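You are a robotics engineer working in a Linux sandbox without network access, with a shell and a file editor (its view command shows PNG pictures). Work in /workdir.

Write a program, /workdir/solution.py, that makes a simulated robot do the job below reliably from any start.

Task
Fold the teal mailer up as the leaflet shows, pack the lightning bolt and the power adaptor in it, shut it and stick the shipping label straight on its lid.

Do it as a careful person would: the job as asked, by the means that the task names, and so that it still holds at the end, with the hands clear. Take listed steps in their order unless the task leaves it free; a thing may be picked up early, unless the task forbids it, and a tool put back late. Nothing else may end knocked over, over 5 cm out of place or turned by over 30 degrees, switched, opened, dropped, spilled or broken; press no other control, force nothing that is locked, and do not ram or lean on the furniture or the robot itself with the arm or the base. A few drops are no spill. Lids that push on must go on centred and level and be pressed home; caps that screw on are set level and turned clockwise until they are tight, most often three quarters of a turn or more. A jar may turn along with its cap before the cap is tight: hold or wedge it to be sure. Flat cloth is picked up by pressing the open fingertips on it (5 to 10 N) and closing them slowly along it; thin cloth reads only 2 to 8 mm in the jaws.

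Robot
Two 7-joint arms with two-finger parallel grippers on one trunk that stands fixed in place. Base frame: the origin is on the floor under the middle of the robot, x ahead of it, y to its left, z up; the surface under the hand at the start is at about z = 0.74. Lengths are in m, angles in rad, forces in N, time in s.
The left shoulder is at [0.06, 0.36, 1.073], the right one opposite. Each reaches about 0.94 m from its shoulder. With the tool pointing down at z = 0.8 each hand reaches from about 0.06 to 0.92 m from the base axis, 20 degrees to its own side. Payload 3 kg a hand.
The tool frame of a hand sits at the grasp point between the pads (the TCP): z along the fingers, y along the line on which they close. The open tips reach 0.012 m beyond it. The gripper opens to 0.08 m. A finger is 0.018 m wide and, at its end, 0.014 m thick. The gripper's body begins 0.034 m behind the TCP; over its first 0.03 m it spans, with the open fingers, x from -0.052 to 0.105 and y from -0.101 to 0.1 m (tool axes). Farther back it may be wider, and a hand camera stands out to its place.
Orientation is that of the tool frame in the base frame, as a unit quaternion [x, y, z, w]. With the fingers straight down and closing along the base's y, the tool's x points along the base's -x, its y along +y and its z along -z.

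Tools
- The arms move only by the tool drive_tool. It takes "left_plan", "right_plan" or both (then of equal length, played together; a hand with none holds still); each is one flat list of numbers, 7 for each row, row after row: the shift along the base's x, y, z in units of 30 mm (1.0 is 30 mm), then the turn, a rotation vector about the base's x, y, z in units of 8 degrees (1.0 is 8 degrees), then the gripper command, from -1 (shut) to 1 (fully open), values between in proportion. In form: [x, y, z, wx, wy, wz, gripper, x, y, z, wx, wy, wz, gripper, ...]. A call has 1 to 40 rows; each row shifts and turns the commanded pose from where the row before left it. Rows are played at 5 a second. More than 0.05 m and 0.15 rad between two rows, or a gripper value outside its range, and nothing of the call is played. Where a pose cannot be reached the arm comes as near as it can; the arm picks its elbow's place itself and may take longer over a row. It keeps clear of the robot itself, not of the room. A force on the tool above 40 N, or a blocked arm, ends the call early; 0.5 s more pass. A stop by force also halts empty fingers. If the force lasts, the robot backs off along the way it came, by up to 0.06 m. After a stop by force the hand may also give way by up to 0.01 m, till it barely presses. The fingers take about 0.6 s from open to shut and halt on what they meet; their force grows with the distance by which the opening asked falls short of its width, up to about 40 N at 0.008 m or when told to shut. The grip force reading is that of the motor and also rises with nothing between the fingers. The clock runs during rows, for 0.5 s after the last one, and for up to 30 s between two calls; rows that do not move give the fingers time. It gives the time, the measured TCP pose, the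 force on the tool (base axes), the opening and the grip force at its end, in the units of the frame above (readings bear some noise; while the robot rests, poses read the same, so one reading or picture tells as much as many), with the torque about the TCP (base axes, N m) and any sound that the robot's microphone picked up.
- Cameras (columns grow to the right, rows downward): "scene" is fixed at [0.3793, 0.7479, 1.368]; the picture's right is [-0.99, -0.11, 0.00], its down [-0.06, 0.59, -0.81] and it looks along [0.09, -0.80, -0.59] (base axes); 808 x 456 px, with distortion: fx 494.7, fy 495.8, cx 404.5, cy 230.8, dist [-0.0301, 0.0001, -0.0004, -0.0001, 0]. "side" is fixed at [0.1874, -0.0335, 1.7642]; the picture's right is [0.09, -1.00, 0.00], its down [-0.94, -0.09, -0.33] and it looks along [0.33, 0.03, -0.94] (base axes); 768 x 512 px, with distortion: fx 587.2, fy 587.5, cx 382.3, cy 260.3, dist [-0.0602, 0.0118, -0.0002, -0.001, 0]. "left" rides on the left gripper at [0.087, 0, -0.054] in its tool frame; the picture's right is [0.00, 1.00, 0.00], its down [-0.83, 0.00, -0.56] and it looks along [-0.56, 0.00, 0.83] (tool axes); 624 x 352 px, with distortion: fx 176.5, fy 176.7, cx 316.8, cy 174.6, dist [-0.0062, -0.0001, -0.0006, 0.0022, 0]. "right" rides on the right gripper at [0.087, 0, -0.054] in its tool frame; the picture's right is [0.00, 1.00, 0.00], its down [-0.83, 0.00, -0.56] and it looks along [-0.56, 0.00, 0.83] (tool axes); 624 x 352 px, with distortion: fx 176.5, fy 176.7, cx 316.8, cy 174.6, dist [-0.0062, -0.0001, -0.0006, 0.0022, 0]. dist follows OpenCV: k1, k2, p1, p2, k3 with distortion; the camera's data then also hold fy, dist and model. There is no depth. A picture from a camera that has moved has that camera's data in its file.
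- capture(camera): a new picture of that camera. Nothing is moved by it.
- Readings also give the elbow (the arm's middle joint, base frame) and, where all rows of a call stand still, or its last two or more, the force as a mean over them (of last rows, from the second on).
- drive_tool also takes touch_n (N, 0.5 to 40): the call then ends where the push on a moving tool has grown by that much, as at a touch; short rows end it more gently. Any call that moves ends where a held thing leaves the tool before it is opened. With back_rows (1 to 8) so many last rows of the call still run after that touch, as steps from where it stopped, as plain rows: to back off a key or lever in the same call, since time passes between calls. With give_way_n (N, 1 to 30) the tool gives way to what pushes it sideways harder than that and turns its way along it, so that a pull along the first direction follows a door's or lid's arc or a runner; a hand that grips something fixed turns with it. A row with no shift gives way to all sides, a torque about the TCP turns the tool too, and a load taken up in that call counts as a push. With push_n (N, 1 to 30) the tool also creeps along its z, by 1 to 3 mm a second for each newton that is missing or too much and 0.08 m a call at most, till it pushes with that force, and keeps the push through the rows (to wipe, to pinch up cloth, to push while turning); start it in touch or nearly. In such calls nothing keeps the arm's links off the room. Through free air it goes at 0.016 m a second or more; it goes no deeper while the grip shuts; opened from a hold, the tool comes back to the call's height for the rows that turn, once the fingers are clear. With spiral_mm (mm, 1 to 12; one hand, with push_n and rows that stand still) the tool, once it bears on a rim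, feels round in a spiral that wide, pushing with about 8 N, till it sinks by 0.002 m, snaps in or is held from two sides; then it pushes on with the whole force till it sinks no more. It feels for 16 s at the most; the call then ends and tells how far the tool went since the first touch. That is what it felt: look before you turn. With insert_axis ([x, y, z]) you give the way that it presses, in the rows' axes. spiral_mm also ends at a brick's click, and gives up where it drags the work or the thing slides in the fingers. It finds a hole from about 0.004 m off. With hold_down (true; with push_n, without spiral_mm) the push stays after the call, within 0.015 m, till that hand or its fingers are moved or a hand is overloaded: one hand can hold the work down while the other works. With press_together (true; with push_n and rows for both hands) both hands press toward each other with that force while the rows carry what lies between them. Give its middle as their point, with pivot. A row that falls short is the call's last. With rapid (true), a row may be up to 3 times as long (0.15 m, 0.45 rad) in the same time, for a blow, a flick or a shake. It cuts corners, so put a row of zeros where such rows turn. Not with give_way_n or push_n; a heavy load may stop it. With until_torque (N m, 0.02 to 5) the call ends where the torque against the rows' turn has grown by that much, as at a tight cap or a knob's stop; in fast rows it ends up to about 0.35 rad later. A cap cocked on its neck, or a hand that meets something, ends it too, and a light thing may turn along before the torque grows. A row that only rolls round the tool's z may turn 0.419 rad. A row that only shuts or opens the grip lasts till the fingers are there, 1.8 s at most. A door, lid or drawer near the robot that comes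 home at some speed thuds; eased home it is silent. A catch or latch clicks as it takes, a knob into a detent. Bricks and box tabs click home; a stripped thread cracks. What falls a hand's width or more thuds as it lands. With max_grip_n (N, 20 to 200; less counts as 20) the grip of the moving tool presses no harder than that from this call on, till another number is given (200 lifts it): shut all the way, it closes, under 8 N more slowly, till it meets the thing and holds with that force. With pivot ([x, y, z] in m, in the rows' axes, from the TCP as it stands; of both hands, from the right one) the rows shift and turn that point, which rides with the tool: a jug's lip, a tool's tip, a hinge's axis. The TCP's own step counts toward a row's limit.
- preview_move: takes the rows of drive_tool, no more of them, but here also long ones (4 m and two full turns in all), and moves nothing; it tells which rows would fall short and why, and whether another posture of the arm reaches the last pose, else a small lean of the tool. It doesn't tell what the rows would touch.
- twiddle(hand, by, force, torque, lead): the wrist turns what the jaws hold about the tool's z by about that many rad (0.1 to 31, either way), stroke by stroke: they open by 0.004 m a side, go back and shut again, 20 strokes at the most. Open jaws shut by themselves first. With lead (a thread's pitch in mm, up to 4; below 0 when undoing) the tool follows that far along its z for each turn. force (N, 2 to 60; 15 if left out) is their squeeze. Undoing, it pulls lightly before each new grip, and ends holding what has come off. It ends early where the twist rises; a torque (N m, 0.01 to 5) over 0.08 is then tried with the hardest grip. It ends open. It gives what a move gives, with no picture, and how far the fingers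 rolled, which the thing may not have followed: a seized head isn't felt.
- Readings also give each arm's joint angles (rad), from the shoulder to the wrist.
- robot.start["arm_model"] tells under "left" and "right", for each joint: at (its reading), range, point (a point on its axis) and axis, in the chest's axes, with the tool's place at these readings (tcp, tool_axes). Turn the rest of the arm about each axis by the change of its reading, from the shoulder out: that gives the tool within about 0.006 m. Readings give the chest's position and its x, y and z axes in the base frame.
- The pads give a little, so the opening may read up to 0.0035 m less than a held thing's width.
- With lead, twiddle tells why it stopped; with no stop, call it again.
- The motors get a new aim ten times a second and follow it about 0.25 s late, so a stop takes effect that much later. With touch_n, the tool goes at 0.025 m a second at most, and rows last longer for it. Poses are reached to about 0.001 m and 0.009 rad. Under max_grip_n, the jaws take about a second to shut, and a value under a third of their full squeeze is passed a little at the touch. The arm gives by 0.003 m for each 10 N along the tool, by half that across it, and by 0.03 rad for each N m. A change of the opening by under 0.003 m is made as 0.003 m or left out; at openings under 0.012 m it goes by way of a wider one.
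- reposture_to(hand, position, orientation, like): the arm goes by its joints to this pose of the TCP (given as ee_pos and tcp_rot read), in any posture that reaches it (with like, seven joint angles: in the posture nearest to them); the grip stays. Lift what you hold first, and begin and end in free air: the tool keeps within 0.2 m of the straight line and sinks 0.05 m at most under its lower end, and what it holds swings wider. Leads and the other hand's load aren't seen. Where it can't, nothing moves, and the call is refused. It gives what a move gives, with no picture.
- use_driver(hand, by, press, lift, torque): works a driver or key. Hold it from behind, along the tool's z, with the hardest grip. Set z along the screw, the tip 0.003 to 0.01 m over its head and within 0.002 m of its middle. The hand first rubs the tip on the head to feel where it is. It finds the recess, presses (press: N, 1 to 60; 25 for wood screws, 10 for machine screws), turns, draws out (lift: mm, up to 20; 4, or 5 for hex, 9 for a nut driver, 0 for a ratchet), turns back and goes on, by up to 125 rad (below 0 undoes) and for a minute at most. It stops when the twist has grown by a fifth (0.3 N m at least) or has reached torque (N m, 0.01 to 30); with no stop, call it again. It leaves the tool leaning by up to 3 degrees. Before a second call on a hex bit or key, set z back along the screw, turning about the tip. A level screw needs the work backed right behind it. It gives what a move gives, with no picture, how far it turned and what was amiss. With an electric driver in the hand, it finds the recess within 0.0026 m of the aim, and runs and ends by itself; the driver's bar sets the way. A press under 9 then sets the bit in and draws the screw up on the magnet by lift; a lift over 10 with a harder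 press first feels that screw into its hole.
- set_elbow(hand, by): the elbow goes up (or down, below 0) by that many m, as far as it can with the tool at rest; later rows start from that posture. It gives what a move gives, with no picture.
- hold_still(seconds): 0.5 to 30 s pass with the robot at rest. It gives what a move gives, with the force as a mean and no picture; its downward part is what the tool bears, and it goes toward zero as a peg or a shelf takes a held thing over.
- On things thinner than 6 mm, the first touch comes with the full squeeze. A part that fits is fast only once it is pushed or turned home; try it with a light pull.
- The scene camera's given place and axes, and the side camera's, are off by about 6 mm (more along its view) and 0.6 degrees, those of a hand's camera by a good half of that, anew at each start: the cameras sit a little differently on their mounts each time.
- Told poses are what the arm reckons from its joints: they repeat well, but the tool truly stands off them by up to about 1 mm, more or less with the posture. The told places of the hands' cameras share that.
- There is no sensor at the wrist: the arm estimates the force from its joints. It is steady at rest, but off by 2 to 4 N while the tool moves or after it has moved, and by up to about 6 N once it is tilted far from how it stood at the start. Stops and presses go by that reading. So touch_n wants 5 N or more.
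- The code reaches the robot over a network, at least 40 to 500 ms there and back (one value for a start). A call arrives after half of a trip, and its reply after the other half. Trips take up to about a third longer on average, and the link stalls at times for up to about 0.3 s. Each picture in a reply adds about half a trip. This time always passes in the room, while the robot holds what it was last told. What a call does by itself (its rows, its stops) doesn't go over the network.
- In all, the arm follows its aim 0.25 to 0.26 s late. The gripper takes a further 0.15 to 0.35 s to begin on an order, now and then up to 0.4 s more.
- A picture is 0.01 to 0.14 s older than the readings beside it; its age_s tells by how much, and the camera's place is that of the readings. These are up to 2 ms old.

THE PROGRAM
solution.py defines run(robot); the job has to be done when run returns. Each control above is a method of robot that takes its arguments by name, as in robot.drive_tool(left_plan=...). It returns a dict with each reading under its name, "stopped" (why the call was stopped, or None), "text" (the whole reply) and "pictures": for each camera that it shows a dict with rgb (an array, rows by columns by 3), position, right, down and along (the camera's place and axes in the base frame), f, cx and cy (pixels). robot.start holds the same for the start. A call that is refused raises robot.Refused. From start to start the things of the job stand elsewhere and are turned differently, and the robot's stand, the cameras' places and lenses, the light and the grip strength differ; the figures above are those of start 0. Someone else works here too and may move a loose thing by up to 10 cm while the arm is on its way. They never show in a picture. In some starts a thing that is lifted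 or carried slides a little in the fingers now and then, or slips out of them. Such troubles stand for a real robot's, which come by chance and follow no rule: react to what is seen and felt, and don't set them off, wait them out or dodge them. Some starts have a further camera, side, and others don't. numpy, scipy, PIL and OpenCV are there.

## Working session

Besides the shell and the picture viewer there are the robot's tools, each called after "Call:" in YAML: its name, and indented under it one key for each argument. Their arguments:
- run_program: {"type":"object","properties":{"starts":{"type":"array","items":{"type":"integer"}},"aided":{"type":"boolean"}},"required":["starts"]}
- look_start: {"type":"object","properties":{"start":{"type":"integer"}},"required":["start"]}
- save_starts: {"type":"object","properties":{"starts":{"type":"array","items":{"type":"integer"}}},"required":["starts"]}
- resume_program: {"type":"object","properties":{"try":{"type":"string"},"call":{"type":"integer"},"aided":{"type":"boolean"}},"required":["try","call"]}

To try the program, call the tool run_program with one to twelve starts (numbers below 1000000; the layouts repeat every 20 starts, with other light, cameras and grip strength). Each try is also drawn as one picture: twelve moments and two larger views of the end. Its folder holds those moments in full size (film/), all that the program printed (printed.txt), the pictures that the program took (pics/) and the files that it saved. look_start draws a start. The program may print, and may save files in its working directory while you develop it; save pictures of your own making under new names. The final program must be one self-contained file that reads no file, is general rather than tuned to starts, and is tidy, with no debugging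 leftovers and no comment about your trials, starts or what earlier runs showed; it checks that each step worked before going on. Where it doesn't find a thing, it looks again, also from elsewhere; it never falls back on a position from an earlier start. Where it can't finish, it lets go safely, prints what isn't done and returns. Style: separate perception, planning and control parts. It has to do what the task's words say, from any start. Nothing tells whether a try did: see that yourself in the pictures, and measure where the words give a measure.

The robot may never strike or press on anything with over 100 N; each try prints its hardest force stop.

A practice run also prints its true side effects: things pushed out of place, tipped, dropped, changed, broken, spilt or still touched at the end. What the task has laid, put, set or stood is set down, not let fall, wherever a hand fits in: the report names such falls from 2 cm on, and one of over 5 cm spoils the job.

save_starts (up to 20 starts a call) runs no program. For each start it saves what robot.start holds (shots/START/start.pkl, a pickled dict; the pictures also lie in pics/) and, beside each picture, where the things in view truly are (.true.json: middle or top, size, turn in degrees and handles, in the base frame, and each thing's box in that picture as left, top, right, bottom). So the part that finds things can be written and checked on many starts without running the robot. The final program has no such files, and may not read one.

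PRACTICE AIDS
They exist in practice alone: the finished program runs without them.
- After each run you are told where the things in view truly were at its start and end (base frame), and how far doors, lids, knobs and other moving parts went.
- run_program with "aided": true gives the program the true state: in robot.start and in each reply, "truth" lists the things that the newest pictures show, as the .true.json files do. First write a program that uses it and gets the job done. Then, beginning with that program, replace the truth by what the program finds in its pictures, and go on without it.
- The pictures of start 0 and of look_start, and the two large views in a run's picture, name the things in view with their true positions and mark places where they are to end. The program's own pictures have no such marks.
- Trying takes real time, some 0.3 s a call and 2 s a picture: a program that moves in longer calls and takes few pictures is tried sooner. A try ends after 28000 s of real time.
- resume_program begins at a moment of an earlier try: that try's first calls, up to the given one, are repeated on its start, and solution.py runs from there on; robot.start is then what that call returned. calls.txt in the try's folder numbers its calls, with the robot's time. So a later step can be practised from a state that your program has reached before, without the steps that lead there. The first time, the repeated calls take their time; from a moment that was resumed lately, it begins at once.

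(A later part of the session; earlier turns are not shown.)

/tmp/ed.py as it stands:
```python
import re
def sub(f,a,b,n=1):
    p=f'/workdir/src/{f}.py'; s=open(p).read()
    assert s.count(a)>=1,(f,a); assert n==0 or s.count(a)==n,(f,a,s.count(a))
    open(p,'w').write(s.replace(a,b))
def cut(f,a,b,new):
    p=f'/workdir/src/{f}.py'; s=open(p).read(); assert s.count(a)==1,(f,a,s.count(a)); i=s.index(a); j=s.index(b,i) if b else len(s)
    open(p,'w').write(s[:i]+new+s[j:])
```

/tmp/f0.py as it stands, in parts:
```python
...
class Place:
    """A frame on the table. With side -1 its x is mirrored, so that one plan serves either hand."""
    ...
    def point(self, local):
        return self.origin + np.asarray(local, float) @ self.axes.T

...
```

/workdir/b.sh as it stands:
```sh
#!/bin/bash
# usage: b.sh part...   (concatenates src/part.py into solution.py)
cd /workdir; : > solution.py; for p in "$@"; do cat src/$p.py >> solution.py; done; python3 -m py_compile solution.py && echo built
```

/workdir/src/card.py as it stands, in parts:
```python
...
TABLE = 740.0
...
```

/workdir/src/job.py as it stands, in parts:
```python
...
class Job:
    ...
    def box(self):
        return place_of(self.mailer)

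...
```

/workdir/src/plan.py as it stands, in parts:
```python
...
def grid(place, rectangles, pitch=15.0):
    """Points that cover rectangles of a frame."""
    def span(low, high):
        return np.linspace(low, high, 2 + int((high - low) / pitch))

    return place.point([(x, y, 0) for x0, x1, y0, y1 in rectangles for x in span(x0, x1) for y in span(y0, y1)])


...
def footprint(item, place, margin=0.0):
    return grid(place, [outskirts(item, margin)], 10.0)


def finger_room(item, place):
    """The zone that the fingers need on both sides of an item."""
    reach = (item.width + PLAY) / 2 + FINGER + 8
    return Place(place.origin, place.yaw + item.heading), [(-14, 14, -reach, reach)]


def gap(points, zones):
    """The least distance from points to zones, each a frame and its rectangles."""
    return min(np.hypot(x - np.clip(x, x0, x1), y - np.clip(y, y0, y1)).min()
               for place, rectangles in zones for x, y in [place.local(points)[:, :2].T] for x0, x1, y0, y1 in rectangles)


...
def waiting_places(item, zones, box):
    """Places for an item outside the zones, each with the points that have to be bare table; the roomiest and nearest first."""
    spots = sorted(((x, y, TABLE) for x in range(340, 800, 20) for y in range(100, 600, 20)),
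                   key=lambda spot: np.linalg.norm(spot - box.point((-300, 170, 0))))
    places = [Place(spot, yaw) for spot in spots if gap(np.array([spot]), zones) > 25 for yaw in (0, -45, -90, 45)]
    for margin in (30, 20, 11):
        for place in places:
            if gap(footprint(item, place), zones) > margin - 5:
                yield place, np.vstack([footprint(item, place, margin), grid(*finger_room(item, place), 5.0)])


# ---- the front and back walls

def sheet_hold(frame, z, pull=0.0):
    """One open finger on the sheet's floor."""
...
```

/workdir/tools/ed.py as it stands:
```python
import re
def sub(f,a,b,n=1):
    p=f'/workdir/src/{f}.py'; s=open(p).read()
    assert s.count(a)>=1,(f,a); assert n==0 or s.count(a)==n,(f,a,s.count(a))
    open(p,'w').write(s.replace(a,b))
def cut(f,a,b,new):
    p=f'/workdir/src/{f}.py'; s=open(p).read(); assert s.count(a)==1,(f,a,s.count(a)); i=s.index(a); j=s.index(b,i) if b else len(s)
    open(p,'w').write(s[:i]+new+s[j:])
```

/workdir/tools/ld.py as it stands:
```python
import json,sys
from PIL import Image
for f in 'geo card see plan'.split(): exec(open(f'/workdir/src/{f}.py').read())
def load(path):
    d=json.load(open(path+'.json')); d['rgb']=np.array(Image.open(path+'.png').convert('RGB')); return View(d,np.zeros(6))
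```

```bash
cd /workdir; python3 - <<'P'
exec(open('tools/ed.py').read())
cut('plan','    spots = sorted(((x, y, TABLE) for x in range(340, 800, 20)','\n\n# ---- the front and back walls','''    spots = sorted(((x, y, TABLE) for x in range(340, 800, 10) for y in range(100, 600, 10)),
                   key=lambda spot: np.linalg.norm(spot - box.point((-300, 170, 0))))
    places = [Place(spot, yaw) for spot in spots if gap(np.array([spot]), zones) > 25 for yaw in (0, -45, -90, 45)]
    gaps = [gap(footprint(item, place), zones) for place in places]
    for margin in (30, 20, 11):
        for place, room in zip(places, gaps):
            if room > margin - 5:
                yield place, np.vstack([footprint(item, place, margin), grid(*finger_room(item, place), 5.0)])
''')
P
time python3 /tmp/wp2.py runs/098_start313 runs/102_start313 runs/095_start213 runs/098_start314 | sed 's/array//g' | awk '{k=$1 $2; c[k]++; if ($1 ~ /^runs/) {for (j in c) print j, c[j]; delete c; print} else if (c[k]<=3) print}'; time python3 tools/wp.py runs/098_start313 runs/098_start314
```

```text
runs/098_start313edge 1
runs/098_start313 edge 226 left 443 {'light': ([584., 241.]), 'power': ([412., 260.])}
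    lightning bolt -> [650. 300.] -90.0 zonegap 15 npts 338
    lightning bolt -> [650. 290.] -90.0 zonegap 15 npts 338
    lightning bolt -> [650. 280.] -90.0 zonegap 15 npts 338
    power adaptor -> [570. 390.] 0.0 zonegap 16 npts 248
    power adaptor -> [560. 390.] 0.0 zonegap 16 npts 248
    power adaptor -> [550. 390.] 0.0 zonegap 16 npts 248
lightningbolt 57
runs/102_start313edge 1
poweradaptor 55
runs/102_start313 edge 226 left 443 {'light': ([584., 241.]), 'power': ([412., 260.])}
    lightning bolt -> [650. 300.] -90.0 zonegap 15 npts 338
    lightning bolt -> [650. 290.] -90.0 zonegap 15 npts 338
    lightning bolt -> [650. 280.] -90.0 zonegap 15 npts 338
    power adaptor -> [570. 390.] 0.0 zonegap 16 npts 248
    power adaptor -> [560. 390.] 0.0 zonegap 16 npts 248
    power adaptor -> [550. 390.] 0.0 zonegap 16 npts 248
runs/095_start213edge 1
lightningbolt 57
poweradaptor 55
runs/095_start213 edge 228 left 445 {'light': ([584., 248.]), 'power': ([418., 266.])}
    lightning bolt -> [650. 310.] -90.0 zonegap 15 npts 338
    lightning bolt -> [650. 320.] -90.0 zonegap 15 npts 338
    lightning bolt -> [650. 300.] -90.0 zonegap 15 npts 338
    power adaptor -> [570. 390.] 0.0 zonegap 16 npts 248
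    power adaptor -> [560. 390.] 0.0 zonegap 16 npts 248
    power adaptor -> [550. 390.] 0.0 zonegap 16 npts 248
lightningbolt 89
runs/098_start314edge 1
poweradaptor 87
runs/098_start314 edge 251 left 397 {'light': ([394., 245.]), 'power': ([556., 176.])}
    lightning bolt -> [660. 300.] -90.0 zonegap 25 npts 400
    lightning bolt -> [660. 290.] -90.0 zonegap 25 npts 400
    lightning bolt -> [670. 300.] -90.0 zonegap 35 npts 400
    power adaptor -> [700. 200.] 0.0 zonegap 21 npts 248
    power adaptor -> [710. 200.] 45.0 zonegap 27 npts 248
    power adaptor -> [720. 200.] -45.0 zonegap 48 npts 248
runs/098_start313 edge 226 left 443 {'light': array([584., 241.]), 'power': array([412., 260.])}
    lightning bolt -> [650. 300.] -90.0 zonegap 15 npts 338
    power adaptor -> [570. 390.] 0.0 zonegap 16 npts 248
runs/098_start314 edge 251 left 397 {'light': array([394., 245.]), 'power': array([556., 176.])}
    lightning bolt -> [660. 300.] -90.0 zonegap 25 npts 400
    power adaptor -> [700. 200.] 0.0 zonegap 21 npts 248
real	1m2.854s
user	1m0.094s
sys	0m0.148s

real	0m17.813s
user	0m16.788s
sys	0m0.102s
```

```bash
cd /workdir; ./b.sh geo card see plan ctl job dev m1
```

```text
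built
```

Call:
run_program:
  starts: [313,213,314,308]
  aided: true

```text
start 313: the program ran to its end; ended at 1066 s after 501 calls; force stops 1, the hardest at 40 N; side effects: none; picture: runs/103_start313/film.png
truly, at the start (base frame, m): teal mailer middle [0.335, -0.046, 0.741], turned -76.0 degrees; lightning bolt middle [0.588, 0.245, 0.748], turned 178.0 degrees; teal mailer inside top [0.339, -0.045, 0.743], turned -76.0 degrees; power adaptor middle [0.417, 0.265, 0.751], turned 141.0 degrees; shipping label middle [0.457, -0.395, 0.815], turned -69.0 degrees; label feeder middle [0.492, -0.381, 0.777], turned -69.0 degrees; teal mailer right back ear middle [0.446, -0.138, 0.741], turned to 0.0 degrees (shut 90.0, open 0.0); teal mailer right lid wing middle [0.529, -0.108, 0.741], turned to 0.0 degrees (shut 90.0, open 0.0); teal mailer right inner wall middle [0.38, -0.235, 0.741], turned to 0.0 degrees (shut 90.0, open 0.0); teal mailer right wall top middle [0.372, -0.202, 0.741], turned to 0.0 degrees (shut 90.0, open 0.0); teal mailer right outer wall middle [0.364, -0.168, 0.741], turned to -0.0 degrees (shut 90.0, open 0.0); teal mailer left lid wing middle [0.48, 0.097, 0.741], turned to 0.0 degrees (shut 90.0, open 0.0); pink neon reel middle [0.775, 0.33, 0.758], turned 12.0 degrees; teal mailer tuck flap middle [0.585, 0.014, 0.741], turned to -0.0 degrees (shut 90.0, open 0.0); teal mailer lid middle [0.505, -0.005, 0.741], turned to -0.0 degrees (shut 90.0, open 0.0); teal mailer back wall middle [0.421, -0.026, 0.741], turned to -0.0 degrees (shut 90.0, open 0.0)
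truly, at the end (base frame, m): teal mailer middle [0.477, 0.009, 0.741], turned -89.0 degrees; lightning bolt middle [0.475, 0.034, 0.751], turned 134.0 degrees; teal mailer inside top [0.481, 0.009, 0.743], turned -89.0 degrees; power adaptor middle [0.468, -0.028, 0.754], turned 179.0 degrees; shipping label middle [0.481, -0.015, 0.804], turned -88.0 degrees; teal mailer left wall top middle [0.475, 0.099, 0.805], turned to 87.9 degrees (shut 90.0, open 0.0); teal mailer right wall top middle [0.48, -0.081, 0.805], turned to 89.7 degrees (shut 90.0, open 0.0); teal mailer left lid wing middle [0.477, 0.09, 0.779], turned to 93.9 degrees (shut 90.0, open 0.0); teal mailer right lid wing middle [0.481, -0.072, 0.779], turned to 92.0 degrees (shut 90.0, open 0.0); teal mailer left outer wall middle [0.475, 0.103, 0.773], turned to 89.6 degrees (shut 90.0, open 0.0); teal mailer right outer wall middle [0.48, -0.084, 0.773], turned to 89.6 degrees (shut 90.0, open 0.0); teal mailer left inner wall middle [0.475, 0.096, 0.774], turned to 91.5 degrees (shut 90.0, open 0.0); teal mailer right inner wall middle [0.48, -0.077, 0.774], turned to 89.6 degrees (shut 90.0, open 0.0); teal mailer left back ear middle [0.506, 0.1, 0.771], turned to 89.5 degrees (shut 90.0, open 0.0); teal mailer right front ear middle [0.448, -0.082, 0.772], turned to 89.5 degrees (shut 90.0, open 0.0); teal mailer left front ear middle [0.443, 0.098, 0.772], turned to 89.5 degrees (shut 90.0, open 0.0)
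truly, parts that move: teal mailer right back ear turns from 90 (shut) to 0 (open) degrees: 0 at the start, -16 to 149.1 on the way, 89.5 at the end; teal mailer right lid wing turns from 90 (shut) to 0 (open) degrees: 0 at the start, -0.4 to 159.9 on the way, 92 at the end; teal mailer right inner wall turns from 90 (shut) to 0 (open) degrees: 0 at the start, -0.3 to 95.4 on the way, 89.6 at the end; teal mailer right wall top turns from 90 (shut) to 0 (open) degrees: 0 at the start, -0.6 to 93.8 on the way, 89.7 at the end; teal mailer right outer wall turns from 90 (shut) to 0 (open) degrees: -0 at the start, -2.6 to 90.4 on the way, 89.6 at the end; teal mailer left lid wing turns from 90 (shut) to 0 (open) degrees: 0 at the start, -43.9 to 161.4 on the way, 93.9 at the end; teal mailer tuck flap turns from 90 (shut) to 0 (open) degrees: -0 at the start, -0 to 121 on the way, 88.1 at the end; teal mailer lid turns from 90 (shut) to 0 (open) degrees: -0 at the start, -0 to 91.5 on the way, 91.4 at the end
Trouble in raising the front wall: stopped in row 2 (left hand): the force on the tool passed its limit at 40 N (the readings are from after the stop)

start 213: the program ran to its end; ended at 967 s after 491 calls; force stops 0; side effects: none; picture: runs/103_start213/film.png
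truly, at the start (base frame, m): teal mailer middle [0.335, -0.046, 0.741], turned -76.0 degrees; lightning bolt middle [0.588, 0.245, 0.748], turned 178.0 degrees; teal mailer inside top [0.339, -0.045, 0.743], turned -76.0 degrees; power adaptor middle [0.417, 0.265, 0.751], turned 141.0 degrees; shipping label middle [0.457, -0.395, 0.815], turned -69.0 degrees; label feeder middle [0.492, -0.381, 0.777], turned -69.0 degrees; teal mailer right inner wall middle [0.38, -0.235, 0.741], turned to 0.0 degrees (shut 90.0, open 0.0); teal mailer right wall top middle [0.372, -0.202, 0.741], turned to 0.0 degrees (shut 90.0, open 0.0); teal mailer right back ear middle [0.446, -0.138, 0.741], turned to 0.0 degrees (shut 90.0, open 0.0); teal mailer left lid wing middle [0.48, 0.097, 0.741], turned to 0.0 degrees (shut 90.0, open 0.0); teal mailer right outer wall middle [0.364, -0.168, 0.741], turned to -0.0 degrees (shut 90.0, open 0.0); teal mailer right lid wing middle [0.529, -0.108, 0.741], turned to 0.0 degrees (shut 90.0, open 0.0); teal mailer left back ear middle [0.392, 0.086, 0.741], turned to 0.0 degrees (shut 90.0, open 0.0); teal mailer right front ear middle [0.278, -0.178, 0.741], turned to -0.0 degrees (shut 90.0, open 0.0); teal mailer left inner wall middle [0.289, 0.142, 0.741], turned to 0.0 degrees (shut 90.0, open 0.0); teal mailer tuck flap middle [0.585, 0.014, 0.741], turned to -0.0 degrees (shut 90.0, open 0.0)
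truly, at the end (base frame, m): teal mailer middle [0.479, 0.007, 0.741], turned -94.0 degrees; lightning bolt middle [0.481, 0.028, 0.751], turned 130.0 degrees; teal mailer inside top [0.483, 0.006, 0.743], turned -94.0 degrees; power adaptor middle [0.471, -0.031, 0.754], turned 177.0 degrees; shipping label middle [0.48, -0.017, 0.804], turned -93.0 degrees; teal mailer right wall top middle [0.473, -0.083, 0.805], turned to 89.4 degrees (shut 90.0, open 0.0); teal mailer left wall top middle [0.485, 0.097, 0.805], turned to 87.9 degrees (shut 90.0, open 0.0); teal mailer right lid wing middle [0.475, -0.074, 0.779], turned to 91.9 degrees (shut 90.0, open 0.0); teal mailer right outer wall middle [0.473, -0.087, 0.773], turned to 89.6 degrees (shut 90.0, open 0.0); teal mailer right inner wall middle [0.474, -0.079, 0.774], turned to 89.9 degrees (shut 90.0, open 0.0); teal mailer left lid wing middle [0.486, 0.087, 0.779], turned to 93.6 degrees (shut 90.0, open 0.0); teal mailer right back ear middle [0.504, -0.085, 0.771], turned to 89.5 degrees (shut 90.0, open 0.0); teal mailer left outer wall middle [0.485, 0.1, 0.773], turned to 89.6 degrees (shut 90.0, open 0.0); teal mailer left inner wall middle [0.485, 0.093, 0.774], turned to 91.4 degrees (shut 90.0, open 0.0); teal mailer right front ear middle [0.442, -0.081, 0.772], turned to 89.5 degrees (shut 90.0, open 0.0); teal mailer left front ear middle [0.453, 0.099, 0.772], turned to 89.5 degrees (shut 90.0, open 0.0)
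truly, parts that move: teal mailer right inner wall turns from 90 (shut) to 0 (open) degrees: 0 at the start, -0.2 to 99.1 on the way, 89.9 at the end; teal mailer right wall top turns from 90 (shut) to 0 (open) degrees: 0 at the start, -0.4 to 98.7 on the way, 89.4 at the end; teal mailer right back ear turns from 90 (shut) to 0 (open) degrees: 0 at the start, -14 to 147.9 on the way, 89.5 at the end; teal mailer left lid wing turns from 90 (shut) to 0 (open) degrees: 0 at the start, -33.5 to 162.5 on the way, 93.6 at the end; teal mailer right outer wall turns from 90 (shut) to 0 (open) degrees: -0 at the start, -2.6 to 90.4 on the way, 89.6 at the end; teal mailer right lid wing turns from 90 (shut) to 0 (open) degrees: 0 at the start, -0.5 to 159.3 on the way, 91.9 at the end; teal mailer left back ear turns from 90 (shut) to 0 (open) degrees: 0 at the start, -14 to 152.5 on the way, 89.5 at the end; teal mailer right front ear turns from 90 (shut) to 0 (open) degrees: -0 at the start, -15.6 to 145.6 on the way, 89.5 at the end

start 314: the program ran to its end; ended at 987 s after 517 calls; force stops 0; side effects: none; picture: runs/103_start314/film.png
truly, at the start (base frame, m): teal mailer middle [0.344, -0.038, 0.741], turned -87.0 degrees; lightning bolt middle [0.399, 0.246, 0.748], turned 169.0 degrees; teal mailer inside top [0.348, -0.038, 0.743], turned -87.0 degrees; power adaptor middle [0.559, 0.179, 0.751], turned -84.0 degrees; shipping label middle [0.541, -0.337, 0.815], turned -114.0 degrees; teal mailer right lid wing middle [0.524, -0.135, 0.741], turned to 0.0 degrees (shut 90.0, open 0.0); teal mailer right back ear middle [0.436, -0.149, 0.741], turned to 0.0 degrees (shut 90.0, open 0.0); label feeder middle [0.576, -0.353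, 0.777], turned -114.0 degrees; teal mailer lid middle [0.518, -0.029, 0.741], turned to -0.0 degrees (shut 90.0, open 0.0); teal mailer back wall middle [0.432, -0.034, 0.741], turned to -0.0 degrees (shut 90.0, open 0.0); teal mailer right wall top middle [0.352, -0.198, 0.741], turned to 0.0 degrees (shut 90.0, open 0.0); teal mailer right outer wall middle [0.35, -0.163, 0.741], turned to -0.0 degrees (shut 90.0, open 0.0); teal mailer left lid wing middle [0.513, 0.076, 0.741], turned to 0.0 degrees (shut 90.0, open 0.0); teal mailer tuck flap middle [0.601, -0.025, 0.741], turned to -0.0 degrees (shut 90.0, open 0.0); teal mailer right inner wall middle [0.354, -0.232, 0.741], turned to 0.0 degrees (shut 90.0, open 0.0); teal mailer left back ear middle [0.425, 0.081, 0.741], turned to 0.0 degrees (shut 90.0, open 0.0)
truly, at the end (base frame, m): teal mailer middle [0.468, 0.008, 0.741], turned -90.0 degrees; lightning bolt middle [0.467, 0.032, 0.751], turned 134.0 degrees; teal mailer inside top [0.472, 0.008, 0.743], turned -90.0 degrees; power adaptor middle [0.462, -0.03, 0.754], turned -1.0 degrees; shipping label middle [0.471, -0.013, 0.804], turned -89.0 degrees; teal mailer right wall top middle [0.468, -0.082, 0.804], turned to 91.5 degrees (shut 90.0, open 0.0); teal mailer left wall top middle [0.467, 0.098, 0.805], turned to 87.2 degrees (shut 90.0, open 0.0); teal mailer right lid wing middle [0.469, -0.072, 0.779], turned to 94.1 degrees (shut 90.0, open 0.0); teal mailer left lid wing middle [0.469, 0.09, 0.779], turned to 90.9 degrees (shut 90.0, open 0.0); teal mailer right outer wall middle [0.468, -0.085, 0.773], turned to 89.6 degrees (shut 90.0, open 0.0); teal mailer left outer wall middle [0.467, 0.102, 0.773], turned to 89.6 degrees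 (shut 90.0, open 0.0); teal mailer right inner wall middle [0.468, -0.078, 0.773], turned to 87.9 degrees (shut 90.0, open 0.0); teal mailer left inner wall middle [0.467, 0.095, 0.774], turned to 92.1 degrees (shut 90.0, open 0.0); teal mailer right front ear middle [0.436, -0.082, 0.772], turned to 89.5 degrees (shut 90.0, open 0.0); teal mailer right back ear middle [0.499, -0.082, 0.771], turned to 89.5 degrees (shut 90.0, open 0.0); teal mailer left front ear middle [0.436, 0.098, 0.772], turned to 89.5 degrees (shut 90.0, open 0.0)
truly, parts that move: teal mailer right lid wing turns from 90 (shut) to 0 (open) degrees: 0 at the start, -0.9 to 162.5 on the way, 94.1 at the end; teal mailer right back ear turns from 90 (shut) to 0 (open) degrees: 0 at the start, -19 to 146.9 on the way, 89.5 at the end; teal mailer lid turns from 90 (shut) to 0 (open) degrees: -0 at the start, -0.3 to 91.5 on the way, 91.5 at the end; teal mailer back wall turns from 90 (shut) to 0 (open) degrees: -0 at the start, -0.3 to 144.9 on the way, 90.9 at the end; teal mailer right wall top turns from 90 (shut) to 0 (open) degrees: 0 at the start, -0.8 to 98.6 on the way, 91.5 at the end; teal mailer right outer wall turns from 90 (shut) to 0 (open) degrees: -0 at the start, -2.9 to 89.9 on the way, 89.6 at the end; teal mailer left lid wing turns from 90 (shut) to 0 (open) degrees: 0 at the start, -38.2 to 160.5 on the way, 90.9 at the end; teal mailer tuck flap turns from 90 (shut) to 0 (open) degrees: -0 at the start, -0 to 123.5 on the way, 88.1 at the end

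start 308: the program ran to its end; ended at 926 s after 471 calls; force stops 0; side effects: none; picture: runs/103_start308/film.png
truly, at the start (base frame, m): teal mailer middle [0.462, 0.11, 0.741], turned -95.0 degrees; lightning bolt middle [0.675, 0.304, 0.748], turned -46.0 degrees; teal mailer inside top [0.466, 0.109, 0.743], turned -95.0 degrees; power adaptor middle [0.378, 0.355, 0.751], turned -34.0 degrees; shipping label middle [0.628, -0.293, 0.815], turned -60.0 degrees; teal mailer right back ear middle [0.537, -0.013, 0.741], turned to 0.0 degrees (shut 90.0, open 0.0); teal mailer right wall top middle [0.447, -0.049, 0.741], turned to 0.0 degrees (shut 90.0, open 0.0); teal mailer right inner wall middle [0.443, -0.083, 0.741], turned to 0.0 degrees (shut 90.0, open 0.0); teal mailer right outer wall middle [0.45, -0.015, 0.741], turned to -0.0 degrees (shut 90.0, open 0.0); teal mailer left inner wall middle [0.48, 0.303, 0.741], turned to 0.0 degrees (shut 90.0, open 0.0); teal mailer right lid wing middle [0.626, -0.011, 0.741], turned to 0.0 degrees (shut 90.0, open 0.0); teal mailer left wall top middle [0.477, 0.269, 0.741], turned to 0.0 degrees (shut 90.0, open 0.0); teal mailer left outer wall middle [0.473, 0.234, 0.741], turned to -0.0 degrees (shut 90.0, open 0.0); teal mailer right front ear middle [0.365, 0.003, 0.741], turned to -0.0 degrees (shut 90.0, open 0.0); teal mailer left front ear middle [0.386, 0.232, 0.741], turned to -0.0 degrees (shut 90.0, open 0.0); teal mailer back wall middle [0.549, 0.102, 0.741], turned to -0.0 degrees (shut 90.0, open 0.0)
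truly, at the end (base frame, m): teal mailer middle [0.475, 0.007, 0.741], turned -91.0 degrees; lightning bolt middle [0.473, 0.031, 0.751], turned -46.0 degrees; power adaptor middle [0.468, -0.03, 0.754], turned -3.0 degrees; shipping label middle [0.476, -0.015, 0.806], turned -90.0 degrees; teal mailer right wall top middle [0.474, -0.084, 0.804], turned to 91.2 degrees (shut 90.0, open 0.0); teal mailer left wall top middle [0.477, 0.097, 0.805], turned to 87.1 degrees (shut 90.0, open 0.0); teal mailer right lid wing middle [0.475, -0.074, 0.781], turned to 94.1 degrees (shut 90.0, open 0.0); teal mailer left lid wing middle [0.477, 0.087, 0.781], turned to 95.1 degrees (shut 90.0, open 0.0); teal mailer right outer wall middle [0.474, -0.087, 0.773], turned to 89.6 degrees (shut 90.0, open 0.0); teal mailer left outer wall middle [0.477, 0.1, 0.773], turned to 89.6 degrees (shut 90.0, open 0.0); teal mailer right inner wall middle [0.474, -0.08, 0.773], turned to 88.2 degrees (shut 90.0, open 0.0); teal mailer left inner wall middle [0.476, 0.093, 0.774], turned to 92.3 degrees (shut 90.0, open 0.0); teal mailer right front ear middle [0.442, -0.083, 0.772], turned to 89.5 degrees (shut 90.0, open 0.0); teal mailer right back ear middle [0.505, -0.084, 0.771], turned to 89.5 degrees (shut 90.0, open 0.0); teal mailer left front ear middle [0.445, 0.097, 0.772], turned to 89.5 degrees (shut 90.0, open 0.0); teal mailer left back ear middle [0.508, 0.096, 0.771], turned to 89.5 degrees (shut 90.0, open 0.0)
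truly, parts that move: teal mailer right back ear turns from 90 (shut) to 0 (open) degrees: 0 at the start, -16.1 to 149.6 on the way, 89.5 at the end; teal mailer right wall top turns from 90 (shut) to 0 (open) degrees: 0 at the start, -0.4 to 98.7 on the way, 91.2 at the end; teal mailer right inner wall turns from 90 (shut) to 0 (open) degrees: 0 at the start, -0.2 to 91.3 on the way, 88.2 at the end; teal mailer right outer wall turns from 90 (shut) to 0 (open) degrees: -0 at the start, -2.2 to 90.4 on the way, 89.6 at the end; teal mailer left inner wall turns from 90 (shut) to 0 (open) degrees: 0 at the start, 0 to 121 on the way, 92.3 at the end; teal mailer right lid wing turns from 90 (shut) to 0 (open) degrees: 0 at the start, 0 to 162.2 on the way, 94.1 at the end; teal mailer left wall top turns from 90 (shut) to 0 (open) degrees: 0 at the start, -0.3 to 89.2 on the way, 87.1 at the end; teal mailer left outer wall turns from 90 (shut) to 0 (open) degrees: -0 at the start, -0 to 90.4 on the way, 89.6 at the end
Trouble in packing the power adaptor: the power adaptor is not seen in the box
```

```bash
cd /workdir; for s in 313 213 314 308; do echo == $s; grep -i -E "TROUBLE|hover|gripped| to \[|packed|held|low:" runs/103_start$s/dbg.txt | cut -c1-210; done
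```

```text
== 313
31 #20 lightning bolt to [650. 310. 740.] -90.0:
47 #25 hover 110: sup 0.90 at(588,244,-1) err(0.3,-0.6,1.0)
50 #28 hover 40: sup 0.64 at(588,245,-1) err(-0.3,-0.0,0.9)
58 #31 gripped: l[-224.5  310.9   17.6] w40.0 F[ 0.   0.  -0.4] J[-0.9  1.1  1.1  2.1 -1.5  0.9  1.6] box[-1. -0.  1.] -76/0 
66 #35 low: l[-274.9  387.1   17.6] w40.0 F[0.5 0.6 0.7] J[-1.   1.3  1.2  2.  -1.4  1.  -0.3] box[-1. -0.  1.] -76/0 
73 #41 power adaptor to [680. 220. 740.] 0.0:
87 #46 hover 110: sup 0.73 at(418,264,-38) err(1.1,-1.3,0.5)
90 #49 hover 40: sup 0.60 at(419,264,-38) err(1.6,-1.1,1.3)
97 #52 gripped: l[-283.9  151.9   22.4] w37.5 F[ 1.5 -0.1  1.3] J[-1.4  1.1  1.2  2.7 -1.8  0.9  0.6] box[-1. -0.  1.] -76/0 
105 #56 low: l[-179.   394.8   22.7] w37.5 F[1.8 0.9 0.4] J[-0.8  1.2  1.1  1.8 -1.4  1.   1. ] box[-1. -0.  1.] -76/0 
147 #77 TROUBLE stopped in row 2 (left hand): the force on the tool passed its limit at 40 N (the readings are from after the stop): l[ 1.  16.9 17.9] w40.0 F[ 1.3 -0.4  0.2] J[-0.5  1.4  1.2  2.2 -1.2  1.  -1.
600 #268 hover 110: sup 0.87 at(648,308,-90) err(1.0,-1.9,1.2)
603 #271 hover 40: sup 0.67 at(648,309,-90) err(1.2,-1.0,1.3)
611 #274 gripped: l[-298.7  175.5   17.9] w40.0 F[2.1 0.4 0.1] J[-1.   1.3  1.1  2.  -1.4  1.  -0.3] box[ 0. -1.  1.] -90/0 b=89 f=89 l=3
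620 #281 held [ 4.  -1.1 -3.2]: l[-20.7   0.1  96.5] w40.0 F[ 1.7 -0.7 -1.9] J[-0.6  0.9  1.2  2.3 -1.3  0.9  1.2] sup 0.62 at(480,30,-45) err(4.5,-1.0,0.1)
626 #284 low: l[-22.   -3.1  36.5] w40.0 F[2.1 0.3 1.6] J[-0.5  1.   1.1  2.2 -1.4  0.8  1.3] box[ 0. -1.  1.] -90/0 b=89 f=89 l=3
630 #289 packed: l[-21.1 -24.6 121.9] w70.0 F[ 2.3  0.5 -1.6] J[-0.6  0.9  1.3  2.3 -1.3  0.9  1.2] sup 0.70 at(471,33,-43) err(-0.0,-0.5,1.9)
662 #308 hover 110: sup 0.74 at(679,220,-0) err(1.6,-0.5,0.9)
665 #311 hover 40: sup 0.45 at(679,221,0) err(1.8,-0.4,1.4)
673 #314 gripped: l[-208.8  205.1   22.3] w37.5 F[ 3.2 -0.4  0.1] J[-0.7  1.2  1.   1.8 -1.3  0.9  1. ] box[-0. -1.  1.] -90/0 b=89 f=89 l=3
683 #321 held [-0.1 -0.6  0.1]: l[40.9 -7.1 98.1] w37.5 F[ 1.2  1.4 -1.4] J[-0.3  0.9  1.1  2.1 -1.2  0.9  1.6] sup 0.59 at(469,-30,1) err(2.6,0.3,1.4)
689 #324 low: l[39.9 -7.  38.1] w37.5 F[ 3.3  0.5 -0.5] J[-0.2  1.   1.   2.1 -1.3  0.9  1.6] box[-0. -1.  1.] -90/0 b=89 f=89 l=3
694 #329 packed: l[ 40.2 -32.4 123.3] w70.6 F[ 3.3  0.3 -2.1] J[-0.4  0.8  1.2  2.2 -1.2  0.9  1.6] sup 0.53 at(490,-29,1) err(23.7,-0.3,1.1)
== 213
28 #20 lightning bolt to [650. 310. 740.] -90.0:
43 #25 hover 110: sup 0.90 at(586,247,-1) err(-2.0,2.0,1.2)
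45 #28 hover 40: sup 0.58 at(585,247,-1) err(-2.5,1.9,0.9)
53 #31 gripped: l[-223.9  309.7   18.1] w40.1 F[ 0.6 -1.2  0.4] J[-0.9  1.1  1.1  2.1 -1.5  0.9  1.6] box[ 1. -1.  1.] -76/0 
60 #35 low: l[-271.2  388.4   18.1] w40.1 F[-0.1 -0.5 -0.7] J[-1.   1.3  1.2  1.9 -1.4  1.  -0.3] box[ 1. -1.  1.] -76/0 
67 #41 power adaptor to [670. 220. 740.] 0.0:
79 #46 hover 110: sup 0.94 at(417,266,-38) err(0.4,0.5,0.5)
82 #49 hover 40: sup 0.61 at(418,265,-38) err(1.3,0.3,1.2)
88 #52 gripped: l[-282.3  151.8   23.2] w37.4 F[-0.6 -1.1 -0.7] J[-1.4  1.1  1.2  2.7 -1.8  0.9  0.6] box[ 1. -1.  1.] -76/0 
94 #56 low: l[-177.7  385.1   25.5] w37.4 F[ 1.4 -0.7 -0.8] J[-0.8  1.2  1.1  1.9 -1.4  1.   1. ] box[ 1. -1.  1.] -76/0 
540 #259 hover 110: sup 0.82 at(652,311,-89) err(0.8,0.6,0.5)
543 #262 hover 40: sup 0.70 at(652,311,-89) err(0.9,1.0,0.9)
549 #265 gripped: l[-301.7  175.9   18. ] w40.1 F[ 0.6 -0.3  0.3] J[-1.   1.2  1.1  1.9 -1.4  0.9 -0.3] box[ 2. -1.  1.] -90/0 b=89 f=89 l=5
559 #272 held [ 7.   1.  -3.6]: l[-21.8   0.3  97.5] w40.1 F[-1.1 -2.8  0.8] J[-0.6  0.9  1.2  2.2 -1.3  0.9  1.2] sup 0.70 at(485,32,-45) err(5.3,1.7,0.4)
564 #275 low: l[-20.2  -6.2  36.6] w40.1 F[ 0.3 -0.6 -1. ] J[-0.4  1.   1.   2.2 -1.4  0.8  1.3] box[ 2. -0.  1.] -90/0 b=89 f=89 l=5
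568 #280 packed: l[-20.9 -24.6 121.8] w70.1 F[ 0.4 -0.5 -0.7] J[-0.6  0.8  1.3  2.3 -1.2  0.9  1.2] sup 0.69 at(473,32,-43) err(-0.4,3.5,1.9)
597 #299 hover 110: sup 0.78 at(669,221,-0) err(-0.1,1.1,-0.2)
600 #302 hover 40: sup 0.48 at(670,220,-2) err(0.6,0.3,-1.8)
606 #305 gripped: l[-210.2  191.7   22.2] w37.4 F[-0.6 -0.6 -0.4] J[-0.7  1.1  1.   1.9 -1.3  0.9  0.9] box[ 2. -1.  1.] -90/0 b=89 f=89 l=5
614 #312 held [ 1.3  2.3 -1.3]: l[38.9 -4.5 97.3] w37.4 F[ 0.6 -1.4 -1.2] J[-0.3  0.9  1.1  2.1 -1.2  0.9  1.5] sup 0.62 at(473,-27,-0) err(2.4,1.5,-1.3)
619 #315 low: l[41.3 -6.  36.1] w37.4 F[ 2.  -0.6  1.4] J[-0.2  1.   1.   2.1 -1.3  0.8  1.6] box[ 2. -1.  1.] -90/0 b=89 f=89 l=5
624 #320 packed: l[ 38.6 -30.1 121.9] w70.4 F[-0.5 -1.   0.7] J[-0.4  0.8  1.2  2.2 -1.1  0.9  1.5] sup 0.40 at(491,-29,1) err(21.8,3.8,0.2)
== 314
37 #28 lightning bolt to [660. 300. 740.] -90.0:
50 #33 hover 110: sup 0.89 at(398,247,-10) err(-0.6,1.0,1.0)
53 #36 hover 40: sup 0.60 at(398,247,-10) err(-1.3,1.3,0.8)
59 #39 gripped: l[-282.3   68.3   17.7] w40.1 F[-1.9 -1.5  0.6] J[-1.1  0.8  1.1  2.7 -1.7  0.7  1.8] box[-0.  1.  1.] -87/0 
66 #43 low: l[-322.2  333.6   18. ] w40.1 F[-1.5 -2.3  0. ] J[-1.   1.3  1.1  1.9 -1.4  1.  -0.3] box[-0.  1.  1.] -87/0 
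74 #49 power adaptor to [710. 200. 740.] -45.0:
84 #54 hover 110: sup 0.97 at(557,178,-84) err(-1.7,-0.9,-0.2)
87 #57 hover 40: sup 0.62 at(558,180,-84) err(-0.6,1.2,-0.4)
93 #60 gripped: l[-207.9  227.7   22.8] w37.3 F[ 0.3 -0.7  0.8] J[-0.9  1.3  1.2  2.2 -1.5  1.  -0.3] box[-0.  1.  1.] -87/0 
100 #64 low: l[-219.3  378.2   23. ] w37.3 F[-0.9 -2.  -0.5] J[-0.7  1.3  1.1  1.7 -1.4  1.   0.1] box[-0.  1.  1.] -87/0 
578 #285 hover 110: sup 0.85 at(659,299,-89) err(-1.0,0.4,0.8)
581 #288 hover 40: sup 0.63 at(660,300,-89) err(-0.2,1.0,0.7)
587 #291 gripped: l[-290.6  188.4   18.5] w40.1 F[-0.6 -1.4  1.4] J[-1.   1.3  1.1  1.9 -1.4  1.  -0.3] box[-1.  0.  1.] -90/0 b=89 f=89 l=4
595 #298 held [ 4.8 -0.1 -3.3]: l[-21.5   0.1  96.9] w40.1 F[-0.5 -2.5  0.1] J[-0.6  0.9  1.2  2.3 -1.3  0.9  1.2] sup 0.65 at(479,30,-44) err(3.2,-0.1,-0.2)
600 #301 low: l[-21.7  -4.8  36.3] w40.1 F[-2.7 -1.2  0. ] J[-0.5  1.   1.   2.2 -1.4  0.8  1.3] box[-1.  0.  1.] -90/0 b=89 f=89 l=4
604 #306 packed: l[-21.9 -25.3 121.6] w70.1 F[-0.9 -1.9  1.6] J[-0.6  0.8  1.3  2.3 -1.2  0.9  1.2] sup 0.70 at(470,31,-43) err(-1.2,0.5,1.0)
630 #325 hover 110: sup 0.79 at(711,198,-44) err(-0.3,-1.6,-0.3)
633 #328 hover 40: sup 0.53 at(711,199,-43) err(-0.1,-1.2,1.3)
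639 #331 gripped: l[-188.1  240.1   22.6] w37.4 F[-0.9 -1.8  0.6] J[-0.7  1.3  1.1  1.7 -1.3  1.   0.1] box[-1.  1.  1.] -90/0 b=89 f=89 l=4
647 #338 held [ 0.7  1.  -4.3]: l[38.8 -6.6 97.3] w37.4 F[-1.8 -2.9  1.2] J[-0.4  0.9  1.2  2.1 -1.2  0.9  1.6] sup 0.68 at(468,-29,-1) err(1.3,0.1,-1.0)
652 #341 low: l[39.8 -6.6 36.6] w37.4 F[-1.  -2.6  0.2] J[-0.3  1.   1.   2.1 -1.4  0.9  1.6] box[-1.  1.  1.] -90/0 b=89 f=89 l=4
656 #346 packed: l[ 39.  -31.7 122.2] w70.4 F[-1.5 -2.2  0.6] J[-0.4  0.8  1.2  2.2 -1.2  0.9  1.6] sup 0.48 at(490,-30,2) err(23.3,0.4,2.3)
== 308
25 #19 power adaptor to [640. 400. 740.] 0.0:
38 #24 hover 110: sup 0.84 at(379,355,-34) err(0.8,0.3,0.1)
42 #27 hover 40: sup 0.66 at(380,355,-33) err(1.7,0.3,1.2)
48 #30 gripped: l[-237.9 -105.3   22.4] w37.4 F[-1.4 -0.8 -0.4] J[-0.   0.3 -0.2  2.9 -0.8 -0.2  0. ] box[1. 0. 1.] -95/0 
56 #34 low: l[-304.4  149.5   22.5] w37.4 F[-0.2 -0.1 -0.1] J[-0.7  0.7  0.5  2.1 -0.8  0.4  0.5] box[1. 0. 1.] -95/0 
484 #232 hover 110: sup 0.90 at(677,303,-45) err(2.0,-1.0,0.9)
487 #235 hover 40: sup 0.65 at(677,303,-46) err(1.6,-0.7,0.4)
494 #238 gripped: l[-292.6  205.1   18.2] w40.0 F[-2.8 -0.9  0.3] J[-0.9  1.1  1.   1.9 -1.3  0.8  0.5] box[1. 0. 1.] -90/0 b=89 f=89 l=4
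502 #245 held [ 3.2  0.7 -1.8]: l[-20.8   3.2  97.3] w40.0 F[-1.1 -2.9  0.6] J[-0.5  0.8  1.1  2.3 -1.2  0.8  1.2] sup 0.60 at(479,32,-44) err(5.1,-1.5,1.0)
508 #248 low: l[-20.3  -0.2  36.5] w40.0 F[-0.2 -1.2  0.6] J[-0.4  0.9  1.   2.2 -1.4  0.7  1.2] box[1. 1. 1.] -90/0 b=89 f=89 l=4
512 #253 packed: l[-20.9 -21.3 122.6] w69.9 F[-0.8 -0.3 -1.6] J[-0.6  0.7  1.2  2.3 -1.2  0.8  1.2] sup 0.72 at(473,32,-44) err(1.9,-0.9,1.5)
537 #268 hover 110: sup 0.79 at(640,401,-0) err(1.5,1.1,0.7)
540 #271 hover 40: sup 0.55 at(640,402,1) err(1.5,1.6,1.8)
546 #274 gripped: l[-391.3  163.7   23.4] w37.4 F[-1.6 -0.8 -0.6] J[-1.1  1.1  1.   2.  -1.4  0.8  0.7] box[ 1. -0.  1.] -90/0 b=89 f=89 l=4
554 #281 held [ 1.4  0.6 -1.2]: l[39.5 -6.6 98.6] w37.4 F[-0.1 -1.7 -1.1] J[-0.3  0.8  1.1  2.1 -1.2  0.9  1.5] sup 0.55 at(471,-28,-1) err(3.3,0.7,-0.2)
560 #284 low: l[39.9 -7.3 37.5] w37.4 F[-0.1 -1.1 -0.4] J[-0.2  0.9  1.   2.1 -1.3  0.8  1.6] box[ 1. -0.  1.] -90/0 b=89 f=89 l=4
564 #289 packed: l[ 39.3 -30.8 122.7] w70.3 F[-0.9  0.3 -2. ] J[-0.4  0.8  1.2  2.2 -1.1  0.9  1.5] sup 0.25 at(488,-24,12) err(20.5,4.9,13.0)
568 #290 TROUBLE the power adaptor is not seen in the box: l[-189.9  -75.6  143.7] w70.3 F[ 0.3 -1.4 -1.1] J[-1.4  0.7  1.7  2.8 -1.2  0.8  1.3] r[184.9   1.6 329.7] w0.0 F[-2.1  1.   0.3] J[-1.3  1.4  1.9  2.4
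```

```bash
cd /workdir; grep -A12 "packed: l\[ 39" runs/103_start308/dbg.txt | cut -c1-260; grep -A12 "==== shutting" runs/103_start308/dbg.txt | cut -c1-260;  for s in 313 213 314 308; do tail -1 runs/103_start$s/dbg.txt | cut -c150-400; done; ls runs/103_start308/pics | grep -E "^2[89]"; python3 - <<'P'
from PIL import Image
ims=[Image.open(f'/workdir/runs/103_start{s}/pics/{n}_left.png').convert('RGB') for s,n in((308,288),(314,345),(308,252),(213,319))]
W=Image.new('RGB',(1248,704))
for i,m in enumerate(ims): W.paste(m,(i%2*624,i//2*352))
W.save('/workdir/view/packed.png')
P
```

```text
564 #289 packed: l[ 39.3 -30.8 122.7] w70.3 F[-0.9  0.3 -2. ] J[-0.4  0.8  1.2  2.2 -1.1  0.9  1.5] sup 0.25 at(488,-24,12) err(20.5,4.9,13.0)
568 #290 TROUBLE the power adaptor is not seen in the box: l[-189.9  -75.6  143.7] w70.3 F[ 0.3 -1.4 -1.1] J[-1.4  0.7  1.7  2.8 -1.2  0.8  1.3] r[184.9   1.6 329.7] w0.0 F[-2.1  1.   0.3] J[-1.3  1.4  1.9  2.4 -1.   1.3 -0.4] box[ 3. -0.  1.] -90/0 b=89 f=89 
574 #296 look: sup 0.89 at(475,9,-90) err(-0.4,0.7,0.1) EST b=90 f=90 l=3 TRUE b=89 f=89 l=4
574 #296 ==== packing the power adaptor 1:
580 #300 find power adaptor 0: sup 0.78 at(468,-30,0) err(0.8,-0.6,1.3)
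586 #304 look: sup 0.93 at(475,9,-90) err(-0.3,0.8,0.0) EST b=90 f=90 l=3 TRUE b=89 f=89 l=4
586 #304 ==== creasing the tuck flap 0:
596 #310 confirm: sup 0.71 at(475,10,-90) err(0.4,2.4,0.2) EST b=90 f=90 l=3 TRUE b=89 f=89 l=4
621 #316 tuck: l[-63.4  15.3 147.1] w2.6 F[-4.4 -7.7 -0.5] J[ 0.3  0.5 -0.1  2.4  1.8  1.6 -1.9] r[  49.  -102.6   74. ] w79.9 F[-0.1  0.5 21.4] J[-0.7  1.2  1.3  2.5 -1.5  1.1  0.1] box[2. 3. 2.] -92/0 b=89 f=90 lw=-40 l=9 t=119
639 #326 look: sup 0.82 at(477,8,-92) err(0.4,0.6,0.5) EST b=90 f=90 l=5 t=68 TRUE b=89 f=90 lw=-19 l=5 t=67
639 #326 ==== creasing the left wing 0:
644 #330 confirm: sup 0.75 at(478,9,-91) err(0.8,1.7,0.7) EST b=90 f=90 l=5 t=68 TRUE b=89 f=90 lw=-19 l=5 t=67
669 #339 wing: l[-85.   -2.8 134.2] w46.2 F[-4.9 -3.4  0.2] J[-1.2  1.6  1.3  2.5 -1.9  0.6  0.1] r[  49.2 -103.8   73.9] w79.9 F[ 0.1 -0.6 21.6] J[-0.7  1.1  1.3  2.4 -1.5  1.1  0.2] box[3. 4. 1.] -91/0 b=89 f=91 lw=95 l=5 t=67
779 #392 ==== shutting the lid 0:
790 #398 confirm: sup 0.85 at(484,7,-91) err(0.6,0.7,0.3) EST b=90 f=90 lw=95 l=4 rw=95 t=67 TRUE b=90 f=90 lw=95 l=3 rw=94 t=67
801 #400 tucked: r[  0.8 -20.4  90.5] w60.7 F[-1.4  0.1  6.5] J[-0.4  0.8  1.1  2.2 -1.4  0.8  0.1] box[ 1. -7.  1.] -91/0 b=91 f=90 lw=95 l=60 rw=94 t=122
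806 #401 down: r[  1.  -29.7  82.6] w78.8 F[-0.6 -0.8  8.8] J[-0.4  1.   1.2  2.1 -1.1  1.  -0.2] box[ 1. -9.  1.] -91/0 b=91 f=89 lw=95 l=88 rw=94 t=91
812 #404 pressed: r[  1.5 -37.4  77.6] w0.0 F[ 3.3 -2.1 10.4] J[-0.4  0.9  1.1  2.2 -1.2  0.9 -0.1] box[ 1. -9.  1.] -91/0 b=91 f=89 lw=95 l=89 rw=94 t=90
817 #409 look: sup 0.92 at(475,7,-91) err(0.2,1.3,0.3) EST b=90 f=90 lw=95 l=123 rw=95 t=127 TRUE b=91 f=89 lw=95 l=89 rw=94 t=90
817 #409 ==== laying the label on 0:
817 #409 label heading 0 0.22 [-1.4  1.3  1.5  2.2 -1.8  0.5 -1. ]:
825 #413 label [-3.4 -0.7  0. ] [-59.9   0.    0. ]: sup 0.71 at(627,-291,-60) err(-1.2,2.1,0.1)
828 #416 label [-0.5  0.3  0. ] [-60.   0.   0.]: sup 0.63 at(627,-290,-60) err(-1.3,2.7,-0.0)
834 #417 at label: r[311.9 126.8  94.8] w26.3 F[-0.4  0.8 -3.2] J[-1.5  1.4  1.2  2.3 -2.4  0.4 -0.7] box[ 1. -0.  1.] -91/0 b=91 f=89 lw=95 l=89 rw=94 t=90
835 #418 pinched: r[311.9 126.9  94.7] w0.4 F[ 0.6 -0.2 -1.4] J[-1.5  1.4  1.2  2.3 -2.4  0.4 -0.7] box[ 1. -0.  1.] -91/0 b=91 f=89 lw=95 l=89 rw=94 t=90
842 #422 label [-12.7  24.3   0. ] [-60.1   0.    0. ]: sup 0.23 at(641,-267,-60) err(-17.6,8.9,-0.1)
3  1.4  1.9  2.4 -1.   1.4 -0.4] box[-0. -1.  1.] -89/0 b=91 f=89 lw=94 l=91 rw=92 t=88
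  1.5  1.9  2.4 -1.1  1.4 -0.4] box[ 2. -2.  1.] -94/0 b=91 f=89 lw=94 l=92 rw=92 t=88
  1.2  1.9  2.4 -0.8  1.2 -0.6] box[0. 1. 1.] -90/0 b=91 f=89 lw=91 l=92 rw=94 t=88
  1.4  2.   2.4 -1.   1.4 -0.4] box[ 1. -1.  1.] -91/0 b=91 f=89 lw=95 l=90 rw=94 t=90
284_right.json
284_right.png
287_left.json
287_left.png
296_left.json
296_left.pngTraceback (most recent call last):
  File "<stdin>", line 2, in <module>
    fp = builtins.open(filename, "rb")
FileNotFoundError: [Errno 2] No such file or directory: '/workdir/runs/103_start308/pics/288_left.png'
```

View /workdir/view/packed.png

```text
The path /workdir/view/packed.png does not exist. Please provide a valid path.
```

```bash
cd /workdir; ls runs/103_start314/pics | grep -E "^34.*png"; ls runs/103_start308/pics | grep -E "^25.*png"; ls runs/103_start213/pics | grep -E "^3[12].*png"; python3 - <<'P'
from PIL import Image
import glob
def last(s,n): return [f for f in sorted(glob.glob(f'/workdir/runs/103_start{s}/pics/*_left.png')) if int(f.split('/')[-1][:3])<=n][-1]
fs=[last(s,n) for s,n in((308,289),(314,346),(308,253),(213,320))]; print(fs)
ims=[Image.open(f).convert('RGB') for f in fs]
W=Image.new('RGB',(1248,704))
for i,m in enumerate(ims): W.paste(m,(i%2*624,i//2*352))
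W.save('/workdir/view/packed.png')
P
```

```text
341_left.png
258_right.png
259_left.png
312_left.png
321_left.png
325_right.png
326_left.png
329_right.png
['/workdir/runs/103_start308/pics/287_left.png', '/workdir/runs/103_start314/pics/341_left.png', '/workdir/runs/103_start308/pics/213_left.png', '/workdir/runs/103_start213/pics/312_left.png']
```

View /workdir/view/packed.png

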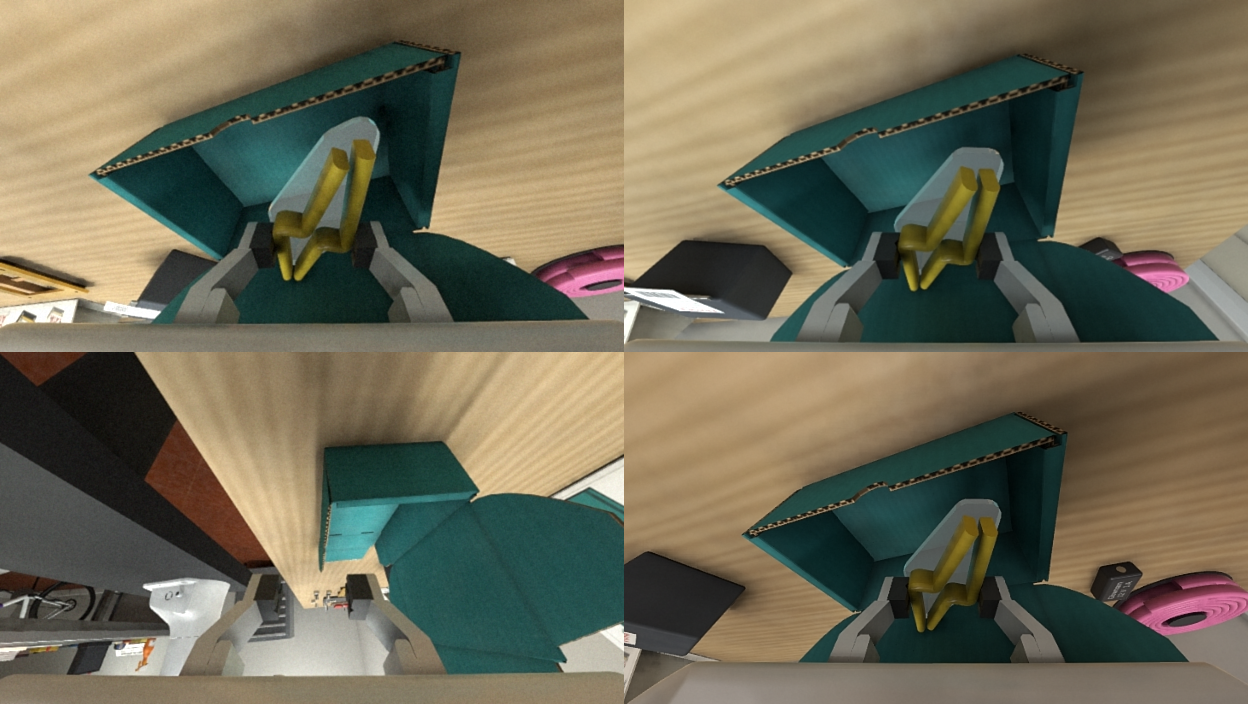

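```bash
cd /workdir; cat > tools/picat.py <<'P'
import pickle,glob
def picat(run,idx):
    L=pickle.load(open(f'/workdir/runs/{run}/log.pkl','rb')); n=sum(1 for c in L[:idx] if c[0]=='capture')
    fs=[f for f in sorted(glob.glob(f'/workdir/runs/{run}/pics/*.png')) if not f.split('/')[-1].startswith('000')]
    return fs[n-1]
P
python3 - <<'P'
exec(open('/workdir/tools/picat.py').read())
from PIL import Image
fs=[picat(f'103_start{s}',n) for s,n in((308,289),(314,346),(308,281),(213,320))]; print(fs)
ims=[Image.open(f).convert('RGB') for f in fs]
W=Image.new('RGB',(1248,704))
for i,m in enumerate(ims): W.paste(m,(i%2*624,i//2*352))
W.save('/workdir/view/packed.png')
P
```

```text
['/workdir/runs/103_start308/pics/334_left.png', '/workdir/runs/103_start314/pics/391_left.png', '/workdir/runs/103_start308/pics/325_left.png', '/workdir/runs/103_start213/pics/362_left.png']
```

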